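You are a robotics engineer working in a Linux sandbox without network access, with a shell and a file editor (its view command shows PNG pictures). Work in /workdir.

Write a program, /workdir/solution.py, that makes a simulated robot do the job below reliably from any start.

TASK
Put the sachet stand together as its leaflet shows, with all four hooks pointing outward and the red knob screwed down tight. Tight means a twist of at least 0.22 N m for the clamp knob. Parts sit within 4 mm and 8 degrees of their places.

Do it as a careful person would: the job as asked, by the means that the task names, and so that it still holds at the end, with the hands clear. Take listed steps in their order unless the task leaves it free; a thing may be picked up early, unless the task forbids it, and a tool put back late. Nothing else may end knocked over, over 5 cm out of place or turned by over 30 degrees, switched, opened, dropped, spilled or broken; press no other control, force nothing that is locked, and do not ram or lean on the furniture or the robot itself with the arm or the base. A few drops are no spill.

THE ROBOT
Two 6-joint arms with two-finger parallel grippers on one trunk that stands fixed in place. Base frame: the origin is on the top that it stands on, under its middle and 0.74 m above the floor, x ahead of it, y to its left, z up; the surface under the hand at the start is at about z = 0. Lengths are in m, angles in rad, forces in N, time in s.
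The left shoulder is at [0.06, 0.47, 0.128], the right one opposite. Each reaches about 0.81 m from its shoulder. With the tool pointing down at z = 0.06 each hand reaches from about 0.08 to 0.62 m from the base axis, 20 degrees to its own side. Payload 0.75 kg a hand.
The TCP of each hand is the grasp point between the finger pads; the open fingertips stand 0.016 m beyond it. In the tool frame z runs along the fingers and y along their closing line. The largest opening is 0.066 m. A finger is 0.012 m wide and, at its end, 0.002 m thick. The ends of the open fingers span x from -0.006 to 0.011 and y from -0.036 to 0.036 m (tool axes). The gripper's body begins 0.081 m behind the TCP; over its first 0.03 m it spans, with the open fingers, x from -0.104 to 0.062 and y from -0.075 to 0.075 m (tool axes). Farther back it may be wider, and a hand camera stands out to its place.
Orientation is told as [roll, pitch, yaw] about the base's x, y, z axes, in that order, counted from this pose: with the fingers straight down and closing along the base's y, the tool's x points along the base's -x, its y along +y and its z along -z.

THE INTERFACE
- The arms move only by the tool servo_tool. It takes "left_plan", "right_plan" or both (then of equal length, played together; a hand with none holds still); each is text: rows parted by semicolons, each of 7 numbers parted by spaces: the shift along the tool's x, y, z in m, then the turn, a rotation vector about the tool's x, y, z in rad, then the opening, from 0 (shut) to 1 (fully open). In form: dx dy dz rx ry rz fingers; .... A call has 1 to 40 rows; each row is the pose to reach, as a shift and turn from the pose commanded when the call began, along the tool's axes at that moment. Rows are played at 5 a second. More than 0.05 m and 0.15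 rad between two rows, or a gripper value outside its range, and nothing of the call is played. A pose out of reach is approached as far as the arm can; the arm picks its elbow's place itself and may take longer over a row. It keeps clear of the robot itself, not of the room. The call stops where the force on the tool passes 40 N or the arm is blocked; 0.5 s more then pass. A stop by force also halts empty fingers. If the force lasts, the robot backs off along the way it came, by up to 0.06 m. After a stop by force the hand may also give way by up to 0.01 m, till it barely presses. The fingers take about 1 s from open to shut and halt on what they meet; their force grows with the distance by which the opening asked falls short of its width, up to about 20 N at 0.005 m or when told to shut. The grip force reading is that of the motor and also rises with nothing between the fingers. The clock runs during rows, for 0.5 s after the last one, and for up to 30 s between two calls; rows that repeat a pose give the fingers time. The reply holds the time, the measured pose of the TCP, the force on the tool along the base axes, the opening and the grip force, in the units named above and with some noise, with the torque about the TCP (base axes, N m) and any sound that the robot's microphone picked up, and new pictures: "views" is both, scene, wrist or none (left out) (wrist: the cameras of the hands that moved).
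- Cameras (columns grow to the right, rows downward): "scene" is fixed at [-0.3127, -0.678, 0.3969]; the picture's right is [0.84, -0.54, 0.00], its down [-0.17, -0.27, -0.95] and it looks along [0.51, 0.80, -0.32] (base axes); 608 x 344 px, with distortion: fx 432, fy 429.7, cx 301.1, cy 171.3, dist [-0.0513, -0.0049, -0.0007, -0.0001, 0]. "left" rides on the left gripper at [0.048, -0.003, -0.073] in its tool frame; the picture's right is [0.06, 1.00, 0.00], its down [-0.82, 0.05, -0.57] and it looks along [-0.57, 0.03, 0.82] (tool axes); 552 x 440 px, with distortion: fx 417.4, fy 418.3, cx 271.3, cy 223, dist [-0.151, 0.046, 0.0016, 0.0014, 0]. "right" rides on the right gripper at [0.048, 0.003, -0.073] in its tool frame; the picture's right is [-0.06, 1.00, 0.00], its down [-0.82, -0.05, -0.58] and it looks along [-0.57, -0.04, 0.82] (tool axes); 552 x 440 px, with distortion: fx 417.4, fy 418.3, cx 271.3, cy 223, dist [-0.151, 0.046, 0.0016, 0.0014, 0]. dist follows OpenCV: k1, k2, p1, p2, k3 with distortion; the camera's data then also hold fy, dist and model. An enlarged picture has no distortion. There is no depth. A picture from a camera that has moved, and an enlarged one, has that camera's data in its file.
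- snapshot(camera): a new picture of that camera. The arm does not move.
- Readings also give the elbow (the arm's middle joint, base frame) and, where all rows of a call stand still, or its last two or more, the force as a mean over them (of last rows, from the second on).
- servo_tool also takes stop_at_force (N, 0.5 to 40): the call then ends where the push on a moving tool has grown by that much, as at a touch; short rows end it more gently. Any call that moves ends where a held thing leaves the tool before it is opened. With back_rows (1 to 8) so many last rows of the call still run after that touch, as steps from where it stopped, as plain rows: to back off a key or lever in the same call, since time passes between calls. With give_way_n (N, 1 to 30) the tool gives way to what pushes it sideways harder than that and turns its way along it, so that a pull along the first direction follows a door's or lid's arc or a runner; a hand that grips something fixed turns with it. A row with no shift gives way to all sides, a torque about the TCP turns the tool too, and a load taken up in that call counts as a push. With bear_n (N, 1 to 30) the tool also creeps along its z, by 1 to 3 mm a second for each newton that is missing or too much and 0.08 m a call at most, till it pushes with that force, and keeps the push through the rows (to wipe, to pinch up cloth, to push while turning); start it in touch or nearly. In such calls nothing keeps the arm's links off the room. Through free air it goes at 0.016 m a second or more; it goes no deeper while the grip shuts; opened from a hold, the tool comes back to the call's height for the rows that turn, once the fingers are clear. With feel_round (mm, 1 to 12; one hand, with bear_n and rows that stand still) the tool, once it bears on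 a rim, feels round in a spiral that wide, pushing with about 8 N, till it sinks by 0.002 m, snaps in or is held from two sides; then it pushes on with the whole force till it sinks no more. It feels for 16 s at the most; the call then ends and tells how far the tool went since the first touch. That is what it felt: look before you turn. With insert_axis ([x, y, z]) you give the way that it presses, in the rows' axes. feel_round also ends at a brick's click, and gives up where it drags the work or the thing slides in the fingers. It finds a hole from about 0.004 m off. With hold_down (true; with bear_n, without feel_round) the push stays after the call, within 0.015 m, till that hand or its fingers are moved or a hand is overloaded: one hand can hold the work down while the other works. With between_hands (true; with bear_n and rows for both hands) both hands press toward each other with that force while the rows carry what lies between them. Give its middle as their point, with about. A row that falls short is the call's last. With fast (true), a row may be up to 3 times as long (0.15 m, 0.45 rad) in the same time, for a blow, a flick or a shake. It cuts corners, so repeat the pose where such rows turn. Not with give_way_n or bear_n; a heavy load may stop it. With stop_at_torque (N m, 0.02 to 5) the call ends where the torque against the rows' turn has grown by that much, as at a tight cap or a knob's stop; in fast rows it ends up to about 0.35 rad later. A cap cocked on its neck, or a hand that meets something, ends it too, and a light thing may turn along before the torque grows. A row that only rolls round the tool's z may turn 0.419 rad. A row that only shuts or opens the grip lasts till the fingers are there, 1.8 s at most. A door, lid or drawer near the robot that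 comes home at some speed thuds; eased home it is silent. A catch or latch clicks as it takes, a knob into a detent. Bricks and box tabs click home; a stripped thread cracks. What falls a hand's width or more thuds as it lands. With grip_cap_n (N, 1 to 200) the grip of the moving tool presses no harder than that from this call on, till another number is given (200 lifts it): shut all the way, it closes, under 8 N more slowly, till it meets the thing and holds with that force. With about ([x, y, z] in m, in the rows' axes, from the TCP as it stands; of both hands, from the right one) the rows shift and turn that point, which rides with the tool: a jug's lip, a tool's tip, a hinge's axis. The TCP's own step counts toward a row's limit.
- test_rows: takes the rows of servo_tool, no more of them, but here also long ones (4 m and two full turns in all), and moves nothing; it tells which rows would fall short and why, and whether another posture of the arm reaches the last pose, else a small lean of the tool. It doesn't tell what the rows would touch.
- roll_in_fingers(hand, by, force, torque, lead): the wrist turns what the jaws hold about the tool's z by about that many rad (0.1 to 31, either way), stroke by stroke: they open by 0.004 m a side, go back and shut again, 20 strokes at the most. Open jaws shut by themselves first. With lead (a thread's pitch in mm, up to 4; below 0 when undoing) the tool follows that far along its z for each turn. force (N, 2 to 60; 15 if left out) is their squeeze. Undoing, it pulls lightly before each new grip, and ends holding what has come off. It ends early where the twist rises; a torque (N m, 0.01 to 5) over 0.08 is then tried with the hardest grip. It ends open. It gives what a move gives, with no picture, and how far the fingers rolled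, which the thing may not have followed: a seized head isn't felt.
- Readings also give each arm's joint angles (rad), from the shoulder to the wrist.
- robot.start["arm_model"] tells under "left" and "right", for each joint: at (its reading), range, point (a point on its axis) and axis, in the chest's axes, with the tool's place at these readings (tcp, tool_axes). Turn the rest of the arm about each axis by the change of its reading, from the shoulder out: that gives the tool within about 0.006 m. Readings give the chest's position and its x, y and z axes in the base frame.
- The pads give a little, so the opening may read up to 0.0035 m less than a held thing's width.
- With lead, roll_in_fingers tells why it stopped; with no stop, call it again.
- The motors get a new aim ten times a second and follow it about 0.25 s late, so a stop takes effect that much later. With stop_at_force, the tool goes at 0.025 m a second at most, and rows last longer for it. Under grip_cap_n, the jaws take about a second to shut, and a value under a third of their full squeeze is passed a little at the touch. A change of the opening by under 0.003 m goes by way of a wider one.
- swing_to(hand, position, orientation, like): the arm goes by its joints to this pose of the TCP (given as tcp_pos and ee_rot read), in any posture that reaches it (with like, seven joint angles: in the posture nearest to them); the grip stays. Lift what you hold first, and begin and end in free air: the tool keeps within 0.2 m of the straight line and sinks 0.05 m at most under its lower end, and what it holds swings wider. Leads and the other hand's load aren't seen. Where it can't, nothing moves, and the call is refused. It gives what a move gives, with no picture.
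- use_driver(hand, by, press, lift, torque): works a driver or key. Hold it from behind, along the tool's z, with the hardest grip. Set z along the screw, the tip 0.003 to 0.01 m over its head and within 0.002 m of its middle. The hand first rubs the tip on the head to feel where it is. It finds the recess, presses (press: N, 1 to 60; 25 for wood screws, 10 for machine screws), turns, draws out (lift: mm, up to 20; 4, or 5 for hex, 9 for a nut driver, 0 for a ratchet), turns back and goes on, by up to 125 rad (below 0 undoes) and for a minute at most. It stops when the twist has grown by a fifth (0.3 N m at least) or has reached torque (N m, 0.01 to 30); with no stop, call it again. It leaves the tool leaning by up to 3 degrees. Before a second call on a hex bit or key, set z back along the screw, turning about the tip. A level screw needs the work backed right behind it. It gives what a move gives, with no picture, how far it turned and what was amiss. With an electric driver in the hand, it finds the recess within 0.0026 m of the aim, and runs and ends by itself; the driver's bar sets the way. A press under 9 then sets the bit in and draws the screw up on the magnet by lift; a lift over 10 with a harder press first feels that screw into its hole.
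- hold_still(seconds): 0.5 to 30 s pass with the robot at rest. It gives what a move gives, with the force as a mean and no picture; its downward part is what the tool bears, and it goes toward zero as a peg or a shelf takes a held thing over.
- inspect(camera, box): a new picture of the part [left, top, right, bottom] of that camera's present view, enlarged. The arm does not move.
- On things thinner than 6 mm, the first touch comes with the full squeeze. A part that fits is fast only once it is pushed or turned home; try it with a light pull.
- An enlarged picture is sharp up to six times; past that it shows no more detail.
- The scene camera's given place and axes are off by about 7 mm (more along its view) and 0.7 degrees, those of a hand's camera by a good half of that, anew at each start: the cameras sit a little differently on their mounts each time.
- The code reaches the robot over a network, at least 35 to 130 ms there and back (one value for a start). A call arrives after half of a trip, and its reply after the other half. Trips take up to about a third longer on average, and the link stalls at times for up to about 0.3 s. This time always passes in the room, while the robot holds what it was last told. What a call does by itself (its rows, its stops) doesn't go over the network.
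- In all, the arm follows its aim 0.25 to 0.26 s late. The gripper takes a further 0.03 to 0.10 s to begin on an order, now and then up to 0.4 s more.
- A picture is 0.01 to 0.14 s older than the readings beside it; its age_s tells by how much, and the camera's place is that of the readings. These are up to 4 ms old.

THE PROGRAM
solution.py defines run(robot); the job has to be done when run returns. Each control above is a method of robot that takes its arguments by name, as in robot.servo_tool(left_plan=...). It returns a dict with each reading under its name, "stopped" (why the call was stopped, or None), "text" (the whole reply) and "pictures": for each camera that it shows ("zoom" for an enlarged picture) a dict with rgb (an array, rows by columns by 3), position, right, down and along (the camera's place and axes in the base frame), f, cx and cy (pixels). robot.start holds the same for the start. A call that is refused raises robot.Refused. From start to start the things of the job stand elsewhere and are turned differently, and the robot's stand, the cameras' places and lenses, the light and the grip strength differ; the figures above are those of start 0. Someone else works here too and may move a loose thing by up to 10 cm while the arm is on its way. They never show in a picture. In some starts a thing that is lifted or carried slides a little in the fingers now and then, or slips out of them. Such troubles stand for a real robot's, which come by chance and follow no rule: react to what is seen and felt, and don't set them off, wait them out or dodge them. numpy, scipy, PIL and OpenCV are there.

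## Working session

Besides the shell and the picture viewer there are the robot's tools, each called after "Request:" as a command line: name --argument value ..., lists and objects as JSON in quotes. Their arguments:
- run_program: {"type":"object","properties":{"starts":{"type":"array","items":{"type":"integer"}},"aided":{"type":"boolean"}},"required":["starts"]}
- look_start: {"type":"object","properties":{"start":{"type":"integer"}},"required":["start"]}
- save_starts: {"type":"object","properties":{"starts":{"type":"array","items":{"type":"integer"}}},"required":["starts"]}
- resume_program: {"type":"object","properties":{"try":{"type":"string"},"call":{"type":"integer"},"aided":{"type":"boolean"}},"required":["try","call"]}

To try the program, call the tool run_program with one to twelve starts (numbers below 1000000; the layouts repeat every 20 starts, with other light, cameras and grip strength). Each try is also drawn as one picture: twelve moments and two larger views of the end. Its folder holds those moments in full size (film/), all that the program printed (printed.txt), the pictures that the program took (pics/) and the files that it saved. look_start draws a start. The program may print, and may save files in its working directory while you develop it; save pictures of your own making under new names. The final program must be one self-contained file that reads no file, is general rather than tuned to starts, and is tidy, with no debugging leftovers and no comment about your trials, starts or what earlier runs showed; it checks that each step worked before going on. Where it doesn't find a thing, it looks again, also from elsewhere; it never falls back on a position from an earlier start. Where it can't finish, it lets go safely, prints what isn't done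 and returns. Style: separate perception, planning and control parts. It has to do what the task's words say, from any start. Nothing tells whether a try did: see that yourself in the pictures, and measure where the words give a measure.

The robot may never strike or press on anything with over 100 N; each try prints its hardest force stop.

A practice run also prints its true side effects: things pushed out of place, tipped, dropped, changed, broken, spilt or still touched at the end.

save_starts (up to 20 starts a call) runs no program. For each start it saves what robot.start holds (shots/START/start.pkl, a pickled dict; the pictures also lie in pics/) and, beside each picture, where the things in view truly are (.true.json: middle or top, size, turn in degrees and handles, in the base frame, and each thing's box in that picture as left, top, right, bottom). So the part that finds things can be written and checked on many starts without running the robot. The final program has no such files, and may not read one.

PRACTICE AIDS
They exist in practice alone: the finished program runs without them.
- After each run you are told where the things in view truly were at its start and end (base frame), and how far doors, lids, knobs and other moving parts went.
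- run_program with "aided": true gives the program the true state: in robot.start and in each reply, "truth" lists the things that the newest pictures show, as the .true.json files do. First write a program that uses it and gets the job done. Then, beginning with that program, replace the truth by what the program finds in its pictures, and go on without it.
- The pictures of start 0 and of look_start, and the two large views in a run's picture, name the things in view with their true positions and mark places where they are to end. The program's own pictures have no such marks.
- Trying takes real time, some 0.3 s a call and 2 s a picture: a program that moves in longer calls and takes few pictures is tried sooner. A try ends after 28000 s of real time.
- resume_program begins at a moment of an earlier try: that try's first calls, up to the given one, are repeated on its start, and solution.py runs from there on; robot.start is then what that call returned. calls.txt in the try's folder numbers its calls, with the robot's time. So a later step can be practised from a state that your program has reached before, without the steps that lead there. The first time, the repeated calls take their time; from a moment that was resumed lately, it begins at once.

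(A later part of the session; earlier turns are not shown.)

```bash
cd /workdir && cat src/30_arm.py src/35_world.py src/40_vision.py
```

```text
# ======================================================================================
# The arms: kinematics and shape
# ======================================================================================

UPPER_ARM = np.array([0.0595, 0, 0.3])
FOREARM = 0.3
HAND_LENGTH = 0.2
REACH = 0.6025  # from the shoulder to the wrist, with the elbow just short of straight
JOINT_AXES = (Z, Y, Y, Z, Y, Z)
LINKS = [shift(link) for link in (0 * Z, UPPER_ARM, FOREARM * Z, 0 * Z, 0 * Z, HAND_LENGTH * Z)]
LOWEST = np.array([-2.9, -1.7, 0.3, -2.9, 0.25, -2.98])
HIGHEST = np.array([2.9, 1.15, 2.9, 2.9, 2.15, 2.98])
FULL_OPENING = 0.066
FINGERTIP = np.array([3.5, 0, 16]) * MM  # middle of the fingers' ends in the tool's axes


def finger_shape(side):
    inner = [(-1.7, 0, 16), (8.7, 0, 16), (-22.5, 4.5, -42), (29.5, 4.5, -42), (-16, 5, -81), (23, 5, -81)]
    outer = [(-1.2, 2, 16), (8.2, 2, 16), (-11.5, 22, -42), (18.5, 22, -42), (-16, 22, -81), (23, 22, -81)]
    return Shape([Solid(np.multiply(inner + outer, (1, side, 1)))])


def fingertip_outline(opening):
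    """What a hand's camera sees of the ends of its own fingers."""
    line = np.array([(-11.16, 2.3, -14), (-1.72, 0, 16), (8.69, 0, 16), (15.07, 12, -14)]) + Y * opening / 2 / MM
    return Shape([], [Rim(line * (1, side, 1), -Z, closed=False) for side in (1, -1)])


FINGERS = {side: finger_shape(side) for side in (1, -1)}
HOUSING = Shape([Solid(box(78, 150, -111, -81) + box(62, 90, -111, -81, 31)), Solid(box(84, 56, -150, -81, -70)),
                 Solid(box(70, 80, -225, -111))])
CAMERA_CASE = Shape([Solid(box(30, 40, -90, -64, 50))])
FOREARM_SHAPE = Shape([Solid(rod((0, 0, -20), (0, 0, 300), 34))])
UPPER_ARM_SHAPE = Shape([Solid(rod((0, 0, 0), (0, 0, 315), 30)), Solid(circle(55, -40) + circle(55, 50))])


class Offsets:
    """How far each joint truly lies from its reading."""

    def __init__(self):
        self.angles = np.zeros(6)

    def move(self, change):
        self.angles = self.angles + change


class Hand:
    """What is known of one arm. Joint angles are always as read; poses are true unless they are called nominal."""

    def __init__(self, side, start):
        self.side = side
        mirror = -1 if side == "left" else 1
        self.signs = np.array([mirror, 1, 1, mirror, 1, mirror])
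        self.shoulder = np.array([0.06, -0.47 * mirror, 0.128])
        self.offsets = Offsets()
        self.load = self.grasp = self.grip = None  # the part held, the grasp used, the part's pose in the tool's axes
        self.read(start)
        self.nominal_mount = inv(self.nominal_tool(self.q)) @ camera_frame(start["pictures"][side])
        self.mount = Body(None, self.nominal_mount)

    def read(self, reply):
        rotation = Rotation.from_euler("xyz", reply[f"{self.side}_ee_rot"]).as_matrix() @ DOWN
        self.opening = reply[f"{self.side}_opening"]
        self.twist = -rotation[:, 2] @ reply[f"{self.side}_wrist_torque"]  # against a clockwise roll
        self.follow(pose(rotation, reply[f"{self.side}_tcp_pos"]))

    def follow(self, nominal_tool):
        self.q = self.nominal_joints(nominal_tool)
        self.tool = self.tool_at(self.q)
        if self.load:
            self.load.frame = self.tool @ self.grip

    def roll(self, q):
        """The last joint's angle, clockwise as seen from behind the hand."""
        return q[5] * self.signs[5]

    def chain(self, angles):
        """Frames at the six joints and at the tool."""
        frames, frame = [], shift(self.shoulder)
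        for axis, angle, link in zip(JOINT_AXES, angles * self.signs, LINKS):
            frames.append(frame @ turn(axis, angle))
            frame = frames[-1] @ link
        return frames + [frame]

    def nominal_tool(self, q):
        return self.chain(q)[-1]

    def tool_at(self, q):
        return self.nominal_tool(q + self.offsets.angles)

    def jacobian(self, q, point):
        """Shift of a point on the tool, and the tool's turn, for each joint; in the base's axes."""
        frames = np.array(self.chain(q + self.offsets.angles)[:6])
        axes = np.einsum("kij,kj->ki", frames[:, :3, :3], JOINT_AXES) * self.signs[:, None]
        return np.c_[np.cross(axes, point - frames[:, :3, 3]), axes].T

    def nominal_joints(self, tools):
        """Joint angles for one pose or for a stack of poses; the elbow is straight where they are out of reach."""
        tools = np.asarray(tools)
        wrist = tools[..., :3, 3] - HAND_LENGTH * tools[..., :3, 2] - self.shoulder
        x, y, z = np.moveaxis(wrist, -1, 0)
        upper, kink = np.linalg.norm(UPPER_ARM), np.arctan2(UPPER_ARM[0], UPPER_ARM[2])
        bend = np.arccos(np.clip((x * x + y * y + z * z - upper ** 2 - FOREARM ** 2) / (2 * upper * FOREARM), -1, 1))
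        base = np.arctan2(y, x)
        lift = np.arctan2(np.hypot(x, y), z) - np.arctan2(FOREARM * np.sin(bend), upper + FOREARM * np.cos(bend))
        forearm = rotations(base[..., None] * Z) @ rotations((lift + bend)[..., None] * Y)
        m = np.swapaxes(forearm, -1, -2) @ tools[..., :3, :3]
        wrist_angles = (np.arctan2(m[..., 1, 2], m[..., 0, 2]), np.arccos(np.clip(m[..., 2, 2], -1, 1)),
                        np.arctan2(m[..., 2, 1], -m[..., 2, 0]))
        return np.stack([base, lift - kink, bend + kink, *wrist_angles], -1) * self.signs

    def eased(self, tools, pivot=FINGERTIP):
        """Poses that lean about a point of the tool towards the shoulder, as far as it takes to reach them."""
        tools = np.array(tools)
        point = tools[..., :3, :3] @ pivot + tools[..., :3, 3]
        wrist, shoulder = tools[..., :3, 3] - HAND_LENGTH * tools[..., :3, 2] - point, self.shoulder - point
        a, b = np.linalg.norm(wrist, axis=-1), np.linalg.norm(shoulder, axis=-1)
        excess = angle_between(wrist, shoulder) - np.arccos(np.clip((a * a + b * b - REACH ** 2) / (2 * a * b), -1, 1))
        tools[..., :3, :3] = rotations(unit(np.cross(wrist, shoulder)) * np.maximum(excess, 0)[..., None]) @ tools[..., :3, :3]
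        tools[..., :3, 3] = point - tools[..., :3, :3] @ pivot
        return tools

    def joints(self, tools):
        return self.nominal_joints(self.eased(tools)) - self.offsets.angles

    def postures(self, tools, most_lean):
        """Joint angles for a stack of poses, and how awkward they are; infinitely so if they lean too much."""
        q = self.joints(tools)
        lean = angle_between(tools[..., :3, 2], self.eased(tools)[..., :3, 2])
        room = np.minimum(q - LOWEST, HIGHEST - q)
        cost = np.exp(-np.maximum(room, 0) / (0.1, 0.1, 0.3, 0.2, 0.1, 0.1)).sum(-1) + np.abs(q) @ (0, 0, 0, 0.1, 0, 0.06)
        return q, np.where((room > 0).all(-1) & (lean < most_lean), cost + 2 * lean / most_lean, np.inf)

    def gripper(self, tool, opening):
        fingers = [Body(FINGERS[side], tool @ shift(0, side * opening / 2, 0), 1.5 * MM) for side in FINGERS]
        return fingers + [Body(HOUSING, tool, 5 * MM), Body(CAMERA_CASE, tool, 3 * MM)]

    def bodies(self, q=None, opening=None):
        """Fingers, housing, camera, forearm and upper arm; as they are now unless told otherwise."""
        frames = self.chain((self.q if q is None else q) + self.offsets.angles)
        links = [Body(FOREARM_SHAPE, frames[2], 4 * MM), Body(UPPER_ARM_SHAPE, frames[1], 4 * MM)]
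        return self.gripper(frames[-1], self.opening if opening is None else opening) + links


def camera_frame(picture):
    left, _, right = np.linalg.svd(np.array([picture["right"], picture["down"], picture["along"]]).T)
    return pose(left @ right, picture["position"])


class World:
    """What is known of the hands and of the things on the table."""

    def __init__(self, start):
        self.hands = [Hand(side, start) for side in ("left", "right")]
        self.parts = [Part(kind) for kind in (BOARD, LEAFLET, FOOT, POST, HUB, KNOB, HOOK, HOOK, HOOK, HOOK)]
        self.board, self.leaflet, self.foot, self.post, self.hub, self.knob, *self.hooks = self.parts
        self.knob_tight = False

    def other(self, hand):
        return self.hands[hand is self.hands[0]]

    def things(self, *without):
        return [TRUNK_BASE, TRUNK] + [part for part in self.parts if part.frame is not None and part not in without]

    def stand(self):
        """The foot and what has been built onto it, each part after its parent."""
        return [self.foot] + [part for part in self.parts if part.parent]

    def undone(self):
        steps = [f"{part.kind.name} not in place" for part in (self.post, self.hub, self.knob, *self.hooks) if not part.parent]
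        return steps + ["knob not tight"] * (not self.knob_tight)

    def level(self, points):
        """Height of the surface under points."""
        on_board = (np.abs(apply(inv(self.board.frame), points)[..., :2]) < BOARD_HALF).all(-1)
        on_foot = np.linalg.norm((points - self.foot.frame[:3, 3])[..., :2], axis=-1) < FOOT_RADIUS - 2 * MM
        return np.where(on_foot, BOARD_HEIGHT + FOOT_HEIGHT, on_board * BOARD_HEIGHT)

    def rested(self, kind, frame):
        """The pose into which a loose thing sinks from one that is nearly right."""
        for limit in (10 * DEG, 4 * DEG):
            balance, points = apply(frame, kind.balance), apply(frame, kind.shape.probes)
            arms = points - balance
            room = points[:, 2] - self.level(points)
            sinking = -np.c_[np.ones(len(arms)), arms[:, 1], -arms[:, 0]]
            rise, *tilt = linprog((1, 0, 0), sinking, room, bounds=[(None, None)] + [(-limit, limit)] * 2).x
            frame = shift(balance + rise * Z) @ frame_of([0, 0, 0, *tilt, 0]) @ shift(-balance) @ frame
        return frame
# ======================================================================================
# Perception: fitting shapes to the edges in pictures
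# ======================================================================================

SEARCH_LIMIT = 120  # pixels


class View:
    """One picture, with its lens, the robot's bodies that screen it and the maps that the edge search reads."""

    def __init__(self, picture, camera, screens=(), riders=()):
        self.camera, self.fixed_screens = camera, list(screens)
        self.riders = [body.moved(inv(camera.frame)) for body in riders]
        self.rgb = picture["rgb"]
        self.size = np.array(self.rgb.shape[1::-1])
        self.focal = np.array([picture["f"], picture.get("fy", picture["f"])])
        self.centre = np.array([picture["cx"], picture["cy"]])
        self.dist = np.asarray(picture.get("dist", np.zeros(5)), float)
        colour = cv2.GaussianBlur(self.rgb.astype(np.float32), (0, 0), 0.7)
        r, g, b = np.moveaxis(colour, 2, 0)
        total = r + g + b + 30
        yellow = np.clip(((g - b) - 0.6 * np.abs(r - g)) / total * 6 - 0.25, 0, 1)
        red = np.clip(((r - g) - np.maximum(g - b, 0)) / total * 6 - 0.2, 0, 1)
        wood = np.clip((r - b) / total * 8 - 0.3, 0, 1)
        self.shade = np.sqrt(colour / 255 + 0.01)
        self.tint = np.dstack([yellow, red, wood]).astype(np.float32)
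        self.fields = {}

    @property
    def screens(self):
        return self.fixed_screens + [body.moved(self.camera.frame) for body in self.riders]

    def edge_fields(self, coarse):
        """Smoothed edge directions on a grid that is coarse pixels wide: two maps for each paint."""
        if coarse not in self.fields:
            gx, gy = (cv2.Sobel(self.shade, -1, i, 1 - i, scale=0.25) for i in (1, 0))
            power = (gx * gx + gy * gy).sum(2) + 0.025 ** 2
            maps = [(gx * gx - gy * gy).sum(2) / power, 2 * (gx * gy).sum(2) / power]
            for tint in np.moveaxis(self.tint, 2, 0):
                gx, gy = (cv2.Sobel(tint, -1, i, 1 - i, scale=-0.25) for i in (1, 0))
                maps += [g / np.sqrt(gx * gx + gy * gy + 0.15 ** 2) for g in (gx, gy)]
            free = self.unscreened()
            smooth = [cv2.GaussianBlur(m * free, (0, 0), 0.6 * coarse)[::coarse, ::coarse] for m in maps]
            self.fields[coarse] = np.pad(smooth, ((0, 0), *[(SEARCH_LIMIT // coarse + 2,) * 2] * 2))
        return self.fields[coarse]

    def unscreened(self):
        """Mask of the pixels that no body of the robot covers."""
        mask = np.ones(self.rgb.shape[:2], np.uint8)
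        for body in self.screens:
            for solid in body.shape.solids:
                points = apply(inv(self.camera.frame) @ body.frame, solid.probes)
                points = points[points[:, 2] > 0.7 * np.linalg.norm(points[:, :2], axis=1)]
                if len(points) > 2:
                    cv2.fillConvexPoly(mask, cv2.convexHull(np.rint(self.project(points)).astype(np.int32)), 0)
        return cv2.erode(mask, np.ones((7, 7)))

    def project(self, points):
        """Pixels of points that are given in the camera's axes."""
        x, y = (points[:, :2] / np.maximum(points[:, 2:], 1e-3)).T
        k1, k2, p1, p2, _ = self.dist
        r2 = np.minimum(x * x + y * y, 1.5)
        scale = 1 + k1 * r2 + k2 * r2 * r2
        bent = np.c_[x * scale + 2 * p1 * x * y + p2 * (r2 + 2 * x * x), y * scale + 2 * p2 * x * y + p1 * (r2 + 2 * y * y)]
        return bent * self.focal + self.centre

    def pixels(self, points):
        return self.project(apply(inv(self.camera.frame), np.atleast_2d(points)))

    def on_level(self, pixels, height):
        """Points at this height that the pixels show."""
        matrix = np.array([[self.focal[0], 0, self.centre[0]], [0, self.focal[1], self.centre[1]], [0, 0, 1]])
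        flat = cv2.undistortPoints(np.reshape(pixels, (-1, 1, 2)).astype(float), matrix, self.dist)[:, 0]
        rays = np.c_[flat, np.ones(len(flat))] @ self.camera.frame[:3, :3].T
        eye = self.camera.frame[:3, 3]
        return eye + rays * (height - eye[2]) / np.minimum(rays[:, 2:], -1e-3)

    def outline(self, body, blockers=(), step=5.0):
        return Outline(self, body, [*self.screens, *blockers], step)

    def contains(self, pixels, border=3):
        return ((pixels >= border) & (pixels <= self.size - 1 - border)).all(-1)

    def shows(self, points, blockers=(), border=3):
        """Which points lie in the picture with nothing in front of them."""
        points = np.atleast_2d(points)
        seen = apply(inv(self.camera.frame), points)
        shown = (seen[:, 2] > 0.015) & self.contains(self.project(seen), border)
        shown[shown] = unhidden(self.camera.frame[:3, 3], points[shown], [*self.screens, *blockers])
        return shown

    def scale(self, point):
        """Pixels per metre at a point."""
        return self.focal[0] / np.linalg.norm(point - self.camera.frame[:3, 3])


def unhidden(eye, points, blockers):
    free = np.ones(len(points), bool)
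    rays = unit(points - eye)
    for body in blockers:
        offset = body.centre - eye
        if not (offset @ offset - np.maximum(rays @ offset, 0) ** 2 < (body.shape.radius + 3 * body.margin) ** 2).any():
            continue
        back = inv(body.frame)
        local_eye, local = apply(back, eye), apply(back, points)
        for solid in body.shape.solids:
            free[free] = ~solid.hides(local_eye, local[free], body.margin)
    return free


class Outline:
    """Sample points on the edges of a body that a view should show."""

    def __init__(self, view, body, blockers=(), step=5.0):
        shape = body.shape
        to_camera = inv(view.camera.frame) @ body.frame
        eye = inv(to_camera)[:3, 3]
        tail, head = shape.points[shape.tail], shape.points[shape.head]
        sight = unit(eye - (tail + head) / 2)
        left, right = (shape.left * sight).sum(1), (shape.right * sight).sum(1)
        border = left * right < 0
        edges = np.flatnonzero(border | (shape.crease & (left > 0.05) & (right > 0.05)))
        depth = np.minimum(apply(to_camera, tail[edges])[:, 2], apply(to_camera, head[edges])[:, 2])
        across = np.linalg.norm(np.cross(head[edges] - tail[edges], sight[edges]), axis=1)
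        steps = np.minimum(across * view.focal[0] / np.maximum(depth, 0.04) / step, 250)
        counts = np.diff(np.floor(np.r_[0.5, 0.5 + np.cumsum(steps)])).astype(int)
        edge = np.repeat(edges, counts)
        rank = np.arange(len(edge)) - np.repeat(np.cumsum(counts) - counts, counts)
        share = ((rank + 0.5) / np.repeat(counts, counts))[:, None]
        points = tail[edge] * (1 - share) + head[edge] * share
        bulge = unit(shape.left[edge] + shape.right[edge])
        sideways = unit(np.cross(head[edge] - tail[edge], eye - points))
        bulge[border[edge]] = (sideways * np.sign((sideways * bulge).sum(1, keepdims=True)))[border[edge]]
        points += bulge * shape.rounding[edge, None]
        seen = apply(to_camera, points)
        keep = (seen[:, 2] > 0.015) & view.contains(view.project(seen))
        for k, solid in enumerate(shape.solids):
            test = keep & (shape.owner[edge] != k)
            buried = (solid.gap(points[test]) < 0.05 * MM) & (shape.owner[edge[test]] < len(shape.solids))
            keep[test] = ~(buried | solid.hides(eye, points[test], 0.0))
        others = [other for other in blockers if other is not body]
        keep[keep] = unhidden(view.camera.frame[:3, 3], apply(body.frame, points[keep]), others)
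        self.view, self.body = view, body
        self.edge, self.share, self.points, self.bulge = edge[keep], share[keep], points[keep], bulge[keep]
        self.weight = np.where(shape.paint[self.edge] == WIRE, 0.04, np.where(border[self.edge], 1.0, 0.5))
        self.paint = np.where(border[self.edge], shape.paint[self.edge], PLAIN)
        self.pixels = view.project(seen[keep])

        def moved(direction):
            return view.project(apply(to_camera, self.points + 0.1 * MM * unit(direction))) - self.pixels

        self.along = unit(moved(head[self.edge] - tail[self.edge]))
        self.normals = self.along[:, ::-1] * (1, -1)
        outward = (moved(self.bulge) * self.normals).sum(1)
        self.normals[outward < 0] *= -1

    def contrast(self, reach):
        """Strength of an edge at each whole-pixel offset along each normal."""
        offsets = np.arange(-reach - 1, reach + 2)

        def slopes(image):
            total = 0
            for side in (-1.5, 0, 1.5):
                at = (self.pixels + side * self.along)[:, None] + offsets[:, None] * self.normals[:, None]
                total = total + cv2.remap(image, at.astype(np.float32), None, cv2.INTER_LINEAR,
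                                          borderMode=cv2.BORDER_REPLICATE)
            return (total[:, :-2] - total[:, 2:]) / 3

        strength = np.linalg.norm(slopes(self.view.shade), axis=2)
        tint = slopes(self.view.tint)
        for paint in (YELLOW, RED, WOOD):
            rows = self.paint == paint
            falling = cv2.blur(tint[rows, :, paint - 1], (3, 1)) if rows.any() else 0
            strength[rows] *= 0.35 + np.clip(falling * 6, -0.3, 1.5)
        return strength

    def match(self, reach):
        """Find the picture's edge near each sample; sets found (pixels) and trust (0 to 1)."""
        self.found, self.trust = self.pixels, np.zeros(len(self.pixels))
        if len(self.pixels):
            strength = self.contrast(reach + 1)
            before, middle, after = strength[:, :-2], strength[:, 1:-1], strength[:, 2:]
            offsets = np.arange(-reach, reach + 1)
            merit = np.sqrt(middle) * ((middle >= before) & (middle > after)) * np.exp(-(offsets / (reach + 1.0)) ** 2)
            best = np.arange(len(merit)), merit.argmax(1)
            a, b, c = before[best], middle[best], after[best]
            offset = offsets[best[1]] + np.clip(0.5 * (c - a) / np.maximum(2 * b - a - c, 1e-6), -0.5, 0.5)
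            self.found = self.pixels + offset[:, None] * self.normals
            self.trust = np.clip((b - 0.012) / 0.04, 0, 1) * (merit[best] > 0)
        return self

    def misfit(self):
        """Distances in pixels to the found edges, and their change with the body's and the camera's pose."""
        to_camera = inv(self.view.camera.frame) @ self.body.frame
        seen = apply(to_camera, self.points)
        errors = ((self.view.project(seen) - self.found) * self.normals).sum(1)
        scaled = self.normals * self.view.focal / seen[:, 2:]
        pull = np.c_[scaled, -(scaled * seen[:, :2]).sum(1) / seen[:, 2]]
        local = pull @ to_camera[:3, :3]
        return errors, np.c_[local, np.cross(self.points, local)], -np.c_[pull, np.cross(seen, pull)]

    def hits(self):
        return (self.trust * (np.abs(self.misfit()[0]) < 1.2)) @ self.weight


def best_shift(outlines, reach, coarse=2):
    """The shift in pixels that lays outlines best on the edges of their common picture, and its score."""
    pixels, normals, paints = (np.concatenate(column) for column in zip(*((o.pixels, o.normals, o.paint) for o in outlines)))
    if len(pixels) < 8:
        return np.zeros(2), 0.0
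    cells = max(1, int(min(reach, SEARCH_LIMIT) / coarse))
    corner = SEARCH_LIMIT // coarse + 2 - cells
    fields = outlines[0].view.edge_fields(coarse)[:, corner:, corner:]
    windows = np.lib.stride_tricks.sliding_window_view(fields, (2 * cells + 1,) * 2, (1, 2))
    total = np.zeros((2 * cells + 1,) * 2, np.float32)
    for (u, v), (x, y), paint in zip(np.rint(pixels / coarse).astype(int), normals.tolist(), paints):
        if paint in (YELLOW, RED, WOOD):
            total += 1.5 * x * windows[2 * paint, v, u] + 1.5 * y * windows[2 * paint + 1, v, u]
        else:
            total += (x * x - y * y) * windows[0, v, u] + 2 * x * y * windows[1, v, u]
    offsets = np.arange(-cells, cells + 1)
    total *= 1 - 0.08 * (offsets ** 2 + offsets[:, None] ** 2) / cells ** 2
    row, column = np.unravel_index(total.argmax(), total.shape)
    return offsets[[column, row]] * float(coarse), float(total.max()) / (len(pixels) + 10)


class Tie:
    """Expected pose of a body in the axes of an anchor body or of the base, and how sure it is at a pivot on the body."""

    def __init__(self, subject, sigma, anchor=None, frame=None, pivot=np.zeros(3)):
        self.subject, self.sigma, self.anchor = subject, sigma, anchor
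        self.frame = self.present() if frame is None else frame
        self.axes = adjoint(pose(self.frame[:3, :3]) @ shift(-pivot))

    def present(self):
        return self.subject.frame if self.anchor is None else inv(self.anchor.frame) @ self.subject.frame

    def misfit(self):
        slopes = [(self.subject, self.axes), (self.anchor, -self.axes @ adjoint(inv(self.present())))]
        return self.axes @ twist_of(inv(self.frame) @ self.present()), 1 / self.sigma ** 2, slopes


class OffsetTie:
    """Keeps a hand's joint offsets small."""

    def __init__(self, hand):
        self.subject = hand.offsets

    def misfit(self):
        return self.subject.angles, np.full(6, (2.5 * DEG) ** -2), [(self.subject, np.eye(6))]


class ArmTie:
    """A hand's camera is where the joint readings, their offsets and the camera's mount put it."""

    def __init__(self, camera, hand, sigma):
        self.subject, self.hand, self.q, self.sigma = camera, hand, hand.q, sigma

    def misfit(self):
        expected = self.hand.tool_at(self.q) @ self.hand.mount.frame
        by_joints = np.kron(np.eye(2), expected[:3, :3].T) @ self.hand.jacobian(self.q, expected[:3, 3])
        slopes = [(self.subject, np.eye(6)), (self.hand.mount, -np.eye(6)), (self.hand.offsets, -by_joints)]
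        return twist_of(inv(expected) @ self.subject.frame), 1 / self.sigma ** 2, slopes


def adjust(ties, outlines=(), scale=1.0):
    """One step of least squares for the ties' subjects; edges farther off than scale pixels count less."""
    free = list(dict.fromkeys(tie.subject for tie in ties))
    columns = {subject: slice(6 * k, 6 * k + 6) for k, subject in enumerate(free)}
    terms = [tie.misfit() for tie in ties]
    for outline in outlines:
        errors, by_body, by_camera = outline.misfit()
        weights = outline.weight * outline.trust / (1 + (errors / scale) ** 2) ** 2 / (2 * scale) ** 2
        terms.append((errors, weights, [(outline.body, by_body), (outline.view.camera, by_camera)]))
    normal, gradient = np.zeros((6 * len(free),) * 2), np.zeros(6 * len(free))
    for errors, weights, slopes in terms:
        slopes = [(columns[subject], slope) for subject, slope in slopes if subject in columns]
        for rows, slope in slopes:
            gradient[rows] += slope.T @ (errors * weights)
            for other_rows, other in slopes:
                normal[rows, other_rows] += slope.T @ (other * weights[:, None])
    for subject, change in zip(free, np.linalg.solve(normal, -gradient).reshape(-1, 6)):
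        subject.move(change)


def fit(sights, ties, blockers=(), reaches=(8, 5, 3, 2), step=5.0):
    """Move the ties' subjects until each (view, body) in sights lies on its picture's edges; returns the outlines."""
    for reach in reaches:
        outlines = [view.outline(body, blockers, step).match(reach) for view, body in sights]
        for share in (0.5, 0.35, 0.25):
            adjust(ties, outlines, share * reach)
    return outlines


def support(outlines):
    """Share of the outlines' samples that lie on an edge of their picture."""
    return sum(outline.hits() for outline in outlines) / (sum(outline.weight.sum() for outline in outlines) + 3)
```

```bash
cd /workdir && cat src/45_eyes.py
```

```text
# ======================================================================================
# Perception: finding the things
# ======================================================================================

WORK_AREA = ((-0.09, 0.52), (-0.42, 0.43))
FLAT = spread((30, 30, 0.2), (0.1, 0.1, 10))
RESTING = spread((20, 20, 2.5), (6, 6, 20))
RANDOM = np.random.default_rng(0)
CONVINCING, SURE = 0.55, 0.72  # shares of an outline that lie on edges


def grid(xs, ys, step):
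    return [np.array([x, y, 0]) for x in np.arange(*xs, step) for y in np.arange(*ys, step)]


def slide(view, body, reach, blockers=(), step=5.0, coarse=2):
    """Shift a body on its level, by up to reach in m, to where a view shows it best; returns the score."""
    outline = view.outline(body, blockers, step)
    if len(outline.points) < 8:
        return 0.0
    middle = apply(body.frame, outline.points.mean(0))
    pixels, score = best_shift([outline], reach * view.scale(middle), coarse)
    body.frame = shift(view.on_level(view.pixels(middle) + pixels, middle[2])[0] - middle) @ body.frame
    return score * np.sqrt(len(outline.points))


def aim_camera(view, bodies, reach, rolls=(0,), coarse=2):
    """Turn a camera, by up to reach in pixels, to where its picture shows the bodies best."""
    start, tries = view.camera.frame, []
    for roll in rolls:
        view.camera.frame = start @ turn(Z, roll * DEG)
        pixels, score = best_shift([view.outline(body, bodies, 3 + coarse) for body in bodies], reach, coarse)
        tries.append((score, view.camera.frame @ aligning(np.r_[pixels / view.focal, 1], Z)))
    view.camera.frame = max(tries, key=lambda found: found[0])[1]


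def evidence(outlines):
    """Samples that lie on an edge, less half of those that do not."""
    return sum(1.5 * outline.hits() - 0.5 * outline.weight.sum() for outline in outlines)


def best_fit(part, frames, views, blockers, sigma=RESTING):
    """Fit a part from each of some poses, leave it at the one that the views bear out best and return its outlines."""
    tries = []
    for frame in frames:
        part.frame = frame
        showing = [view for view in views if view.shows(apply(frame, part.shape.probes[::7]), border=0).any()]
        outlines = fit([(view, part) for view in showing], [Tie(part, sigma)], blockers, (6, 4, 3, 2), 4)
        tries.append((evidence(outlines), support(outlines), part.frame))
    _, share, part.frame = max(tries, key=lambda found: found[0])
    return share


def likeliest(part, frames, view, reach, blockers, count=4, step=5.0):
    """The poses, out of many and after sliding them, that agree best with a view."""
    tries = []
    for part.frame in frames:
        tries.append((slide(view, part, reach, blockers, step, 3), part.frame))
    return [frame for _, frame in sorted(tries, key=lambda found: -found[0])[:count]]


def patches(view, paint):
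    """Middles and areas, in pixels, of the patches of a paint."""
    mask = (view.tint[..., paint - 1] > 0.6).astype(np.uint8) & view.unscreened()
    _, _, stats, middles = cv2.connectedComponentsWithStats(cv2.morphologyEx(mask, cv2.MORPH_OPEN, np.ones((3, 3))))
    return zip(middles[1:], stats[1:, cv2.CC_STAT_AREA])


def leads(world, kind, views):
    """Where to search for a kind of thing, best first: a view, places in it and how far around each."""
    if kind.paint == PLAIN:
        places = np.array(grid(*WORK_AREA, 0.06))
        found = [(view, places[view.shows(places + 0.02 * Z, world.things(), 0)], 0.036) for view in views]
        return sorted(found, key=lambda lead: -len(lead[1]) * lead[0].scale(world.foot.centre) ** 2)
    found = []
    for view in views:
        for middle, area in patches(view, kind.paint):
            place = view.on_level(middle, 0.045 if kind is KNOB else 0.02)[0]
            inside = all(low < number < high for number, (low, high) in zip(place, WORK_AREA))
            if inside and 80 < area / (view.scale(place) * MM) ** 2 < 2500:
                found.append((area, (view, [place], 0.03)))
    return [lead for _, lead in sorted(found, key=lambda lead: -lead[0])]


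def search(world, part, new_views, views, least=CONVINCING):
    """Find a loose part anywhere in some of the views; its pose is None if all of them do not bear a find out."""
    kind, part.frame = part.kind, None
    blockers = world.things()
    known = [Body(body.shape, body.frame, 2 * MM) for body in world.things(world.board)]
    yaws = [turn(Z, yaw) for yaw in np.arange(0, kind.period, 6.5 * MM / kind.shape.radius)]
    best = least, None
    for view, places, reach in leads(world, kind, new_views):
        if kind.paint != PLAIN and not view.shows(view.on_level(view.pixels(places), 0.0), known, 0)[0]:
            continue
        frames = [shift(*place[:2], world.level(place)) @ yaw @ stance
                  for place in places for yaw in yaws for stance in kind.stances]
        frames = likeliest(part, frames, view, reach, blockers, 3)
        frames += likeliest(part, [world.rested(kind, frame) for frame in frames], view, 0.015, blockers)
        share = best_fit(part, frames, views, blockers)
        if share > 0.35:
            share = best_fit(part, [part.frame, world.rested(kind, part.frame)], views, blockers)
        log("search", kind.name, round(share, 2), tw(part.frame))  #D
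        if share > best[0] and all(distance(part.frame, body.frame) > 0.01 for body in blockers):
            best = share, part.frame
        part.frame = None
        if best[0] > SURE:
            break
    part.frame = best[1]
    return part.frame is not None


def refit(ties, views, blockers, tries=10):
    """Fit the ties' subjects, which move along with the first, from several nearby poses; returns the outlines."""
    bodies, lead, found = [tie.subject for tie in ties], ties[0], []
    start = [body.frame for body in bodies]
    for k in range(tries):
        change = np.linalg.solve(lead.axes, RANDOM.normal(0, lead.sigma)) * (k > 1)
        for body, frame in zip(bodies, start):
            body.frame = start[0] @ frame_of(change) @ inv(start[0]) @ frame
        if k:
            outlines = [views[0].outline(body, blockers) for body in bodies]
            nearest = max(outlines, key=lambda outline: len(outline.points)).body
            across = np.r_[best_shift(outlines, 36)[0], 0] / views[0].scale(nearest.centre)
            for body in bodies:
                body.frame = shift(views[0].camera.frame[:3, :3] @ across) @ body.frame
        outlines = fit(list(itertools.product(views, bodies)), ties, blockers, (10, 6, 3, 2))
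        found.append((evidence(outlines), outlines, [body.frame for body in bodies]))
        _, outlines, frames = max(found, key=lambda result: result[0])
        for body, frame in zip(bodies, frames):
            body.frame = frame
        if k and support(outlines) > 0.75:
            break
    return outlines


def find_furniture(world, view):
    """First, rough places of the foot, the board and the leaflet."""
    rough = spread((30, 30, 8), (0.7, 0.7, 5))
    for part in (world.foot, world.board, world.leaflet):
        height = 0.0 if part is world.leaflet else BOARD_HEIGHT
        places = np.array(grid((0.1, 0.46), (-0.2, 0.21), 0.05))
        if part is world.leaflet:
            places = np.array(grid((0.25, 0.36), (-0.1, 0.11), 0.05)) + world.board.frame[:3, 3] * (1, 1, 0)
        frames = [shift(place + height * Z) for place in places]
        blockers = world.things()
        share = best_fit(part, likeliest(part, frames, view, 0.04, blockers, step=7), [view], blockers, rough)
        part.frame = shift(*part.frame[:2, 3], height) @ turn(Z, heading(part.frame[:, 0]))
        log(part.kind.name, round(share, 2), tw(part.frame))  #D
    world.post.frame = world.board.frame @ POST_HOLDER


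class Calibration:
    """Pictures of the board, from which the joints' offsets and the cameras' true places are worked out."""

    def __init__(self, world, scene_camera):
        self.world = world
        self.views, self.finger_sights = [], []
        self.ties = [Tie(scene_camera, spread(8, 0.7))]
        for hand in world.hands:
            self.ties += [OffsetTie(hand), Tie(hand.mount, spread(4, 0.35))]

    def add_fingers(self, hand, picture):
        """A camera's mount shows in where it sees its own fingertips."""
        view, tips = View(picture, hand.mount), Body(fingertip_outline(hand.opening), np.eye(4))
        tie, tries = Tie(hand.mount, spread(4, 0.35)), []
        for depth in np.arange(-14, 15, 4) * MM:
            hand.mount.frame = tie.frame @ shift(depth * Z)
            pixels, score = best_shift([view.outline(tips, step=3)], 40)
            tries.append((score, hand.mount.frame @ shift(*-pixels / view.scale(FINGERTIP), 0)))
        hand.mount.frame = max(tries, key=lambda found: found[0])[1]
        outlines = fit([(view, tips)], [tie], step=3)
        log("fingers", hand.side, round(support(outlines), 2), tw(inv(tie.frame) @ hand.mount.frame))  #D
        self.finger_sights.append((view, tips))

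    def add(self, view, hand=None):
        """Lay a view on the landmarks and work all out anew; a view that does not show them is left out."""
        world = self.world
        loose = [world.board, world.foot, world.post, world.leaflet]
        landmarks = [TRUNK_BASE, *loose]
        ties = self.ties + ([ArmTie(view.camera, hand, spread(0.4, 0.06))] if hand else [])
        before = [(subject, copy.copy(vars(subject))) for subject in [tie.subject for tie in ties] + loose]
        if hand:
            aim_camera(view, landmarks, 70, (-3, 0, 3), 4)
        sights = [(seen, body) for seen in [view, *self.views] for body in landmarks] + self.finger_sights
        standing = [Tie(part, FLAT) for part in loose] + [Tie(world.post, spread(0.7, 3), world.board, POST_HOLDER)]
        outlines = fit(sights, ties + standing, world.things(), (12, 7, 4, 2, 2), 7)
        log("view", hand and hand.side, [round(support([o]), 2) for o in outlines[:5]], round(support(outlines[:4]), 2))  #D
        if hand and support(outlines[:len(landmarks)]) < 0.45:
            for subject, state in before:
                vars(subject).update(state)
            return False
        self.views.append(view)
        self.ties = ties
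        return True


IN_HAND = spread((2.5, 0.7, 2.5), (3, 5, 2))
SLID = spread((7, 1, 7), (15, 25, 8))
SEATED = 1.8 * MM  # the most that a part may seem to stand above its seat
SHIFTED = spread((4, 4, 1.5), (3, 3, 6))
PLAY = {POST: spread((0.3, 0.3, 0.6), (1, 1, 2)), HUB: spread(0.4, (1, 1, 3)), KNOB: spread((0.5, 0.5, 2), (1, 1, 90)),
        HOOK: spread(0.4, (2, 2, 3))}


class Eyes:
    """Takes pictures and brings the world up to date with them."""

    def __init__(self, robot, world):
        self.robot, self.world = robot, world
        self.lenses = robot.start["pictures"]
        self.scene_camera = Body(None, camera_frame(self.lenses["scene"]))

    def steady(self):
        reply = self.robot.hold_still(seconds=0.5)
        for hand in self.world.hands:
            hand.read(reply)

    def view(self, hand=None, around=None, radius=0.075):
        """A new view from a hand, else from the scene camera; enlarged around a point, or None if that is out of sight."""
        name = hand.side if hand else "scene"
        camera = Body(None, hand.tool @ hand.mount.frame if hand else self.scene_camera.frame)
        screens = [body for other in self.world.hands if other is not hand for body in other.bodies()]
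        riders = [body for body in hand.bodies() if body.shape not in (HOUSING, CAMERA_CASE)] if hand else []
        if around is None:
            return View(self.robot.snapshot(camera=name)["pictures"][name], camera, screens, riders)
        wide = View(self.lenses[name], camera, screens, riders)
        if not wide.shows(around + 0.4 * radius * np.r_[np.eye(3), -np.eye(3)], self.world.things()[:2], 8).any():
            return None
        half = min(radius * wide.scale(around) / wide.size[1], 0.49) * wide.size
        middle = np.clip(wide.pixels(around)[0], half, wide.size - half)
        picture = self.robot.inspect(camera=name, box=np.r_[middle - half, middle + half].astype(int).tolist())["pictures"]["zoom"]
        nominal = hand.nominal_tool(hand.q) @ hand.nominal_mount if hand else camera_frame(self.lenses[name])
        camera.frame = camera.frame @ pose(nominal[:3, :3].T @ camera_frame(picture)[:3, :3])
        return View(picture, camera, screens, riders)

    def side_views(self, hand, point, radius=0.075):
        """Enlarged views of a point from the other hand and from the scene camera."""
        views = [self.view(self.world.other(hand), point, radius), self.view(None, point, radius)]
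        return [view for view in views if view]

    def stand_ties(self):
        foot, *others = self.world.stand()
        upright = shift(*foot.frame[:2, 3], BOARD_HEIGHT) @ turn(Z, heading(foot.frame[:, 0]))
        return [Tie(foot, spread((4, 4, 1.2), (0.5, 0.5, 5)), frame=upright),
                *(Tie(part, PLAY[part.kind], part.parent, part.seat) for part in others)]

    def grip_tie(self, hand, sigma=IN_HAND):
        pads = apply(inv(hand.grip), FINGERTIP - 4 * MM * Z)
        return Tie(hand.load, sigma, Body(None, hand.tool), hand.grip, pads)

    def follow_part(self, part, view):
        """Correct the pose of a loose part that should be about where it was."""
        before = part.frame
        share = support(refit([Tie(part, SHIFTED)], [view], self.world.things()))
        log("follow", part.kind.name, round(share, 2), tw(inv(before) @ part.frame))  #D
        shot([view], [part], self.world.things(), "follow")  #D
        if share < CONVINCING:
            search(self.world, part, [view], [view], SURE)
        if share < CONVINCING or distance(before, part.frame) > 0.015:
            raise Setback(f"the {part.kind.name} is not where it was")

    def follow_load(self, hand, view):
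        """Measure how a hand holds its load, which may have slid; tells whether the view shows it."""
        best = CONVINCING, hand.grip
        for sigma, tries in ((IN_HAND, 12), (SLID, 50)):
            share = support(refit([self.grip_tie(hand, sigma)], [view], self.world.things(), tries))
            log("load", hand.load.kind.name, round(share, 2), tw(inv(hand.tool) @ hand.load.frame @ inv(hand.grip)))  #D
            shot([view], [hand.load], self.world.things(), "load")  #D
            if share > best[0]:
                best = share, inv(hand.tool) @ hand.load.frame
            hand.load.frame = hand.tool @ best[1]
            if best[0] > CONVINCING:
                hand.grip = best[1]
                return True
        return False

    def fit_together(self, ties, main, others):
        """Fit the ties' subjects in one view that sets the axes and in others whose cameras may be a little off."""
        bodies, blockers = [tie.subject for tie in ties], self.world.things()
        views, camera_ties = [main], []
        for view in others:
            tie = Tie(view.camera, spread(2, 0.25))
            aim_camera(view, bodies, 0.008 * view.scale(bodies[-1].centre))
            share = support(fit([(view, body) for body in bodies], [tie], blockers))
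            log("   side view", round(share, 2), tw(inv(tie.frame) @ view.camera.frame))  #D
            if share > 0.35:
                views.append(view)
                camera_ties.append(tie)
        outlines = fit(list(itertools.product(views, bodies)), ties + camera_ties, blockers, (8, 5, 3, 2, 2), 4)
        shot([main, *others], bodies, blockers, "together")  #D
        log("together", {body.kind.name: round(float(support([o for o in outlines if o.body is body])), 2) for body in bodies})  #D
        return views, outlines

    def follow_stand(self, view):
        """Correct the stand's pose from one view; returns its ties."""
        ties = self.stand_ties()
        before = self.world.foot.frame  #D
        share = support(refit(ties, [view], self.world.things(), 4))
        log("stand", round(share, 2), tw(inv(before) @ self.world.foot.frame))  #D
        return ties

    def line_up(self, hand, point):
        """Measure a hand's load and the stand against each other; tells whether the load was seen."""
        self.steady()
        main, others = self.view(hand), self.side_views(hand, point)
        ties = self.follow_stand(main)
        self.follow_load(hand, main)
        _, outlines = self.fit_together([*ties, self.grip_tie(hand)], main, others)
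        hand.grip = inv(hand.tool) @ hand.load.frame
        return support([outline for outline in outlines if outline.body is hand.load]) > 0.4

    def stand_views(self, hand, part):
        """Views of a part's place from all cameras, laid on the stand."""
        self.steady()
        radius = max(0.075, 1.4 * part.shape.radius)
        main = self.view(hand, part.centre, radius) or self.view(hand)
        return self.fit_together(self.follow_stand(main), main, self.side_views(hand, part.centre, radius))[0]

    def sits(self, hand, part, parent, entry):
        """Tells whether a part is down in its seat; its pose is None if it is not seen there at all."""
        part.frame = parent.frame @ part.seat
        views = self.stand_views(hand, part)
        frames = [parent.frame @ part.seat @ shift(height * Z) for height in np.arange(0, entry + 2 * MM, 3 * MM)]
        share = best_fit(part, frames, views, self.world.things(), PLAY[part.kind] + spread(1, 1))
        miss = twist_of(inv(parent.frame @ part.seat) @ part.frame)
        log("sits", part.kind.name, round(share, 2), tw(frame_of(miss)))  #D
        shot(views, [part], self.world.things(), "sits")  #D
        if share < 0.5:
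            part.frame = None
        return share >= 0.5 and miss[2] < SEATED and np.hypot(*miss[:2]) < 2.5 * MM and np.hypot(*miss[3:5]) < 6 * DEG

    def knob_gap(self, hand):
        """Measure how far the knob stands above the hub."""
        knob, hub = self.world.knob, self.world.hub
        seen = inv(hub.frame) @ knob.frame
        knob.seat = shift(seen[2, 3] * Z) @ turn(Z, heading(seen[:, 0]))
        knob.frame, knob.parent = hub.frame @ knob.seat, None
        views = self.stand_views(hand, knob)
        frames = [hub.frame @ knob.seat @ shift(drop * Z) @ turn(Z, yaw * DEG) for drop in (0, -MM) for yaw in (0, 15, 30)]
        share = best_fit(knob, frames, views, self.world.things(), PLAY[KNOB])
        log("knob gap", round(share, 2), tw(inv(hub.frame @ shift(HUB_HALF * Z)) @ knob.frame))  #D
        shot(views, [knob], self.world.things(), "gap")  #D
        if share < 0.4 and not self.world.knob_tight:
            knob.frame = None
            raise Setback("the knob is not seen on the stud")
        seen = inv(hub.frame) @ knob.frame
        knob.seat, knob.parent = shift(seen[2, 3] * Z) @ turn(Z, heading(seen[:, 0])), hub
        return seen[2, 3] - HUB_HALF
```

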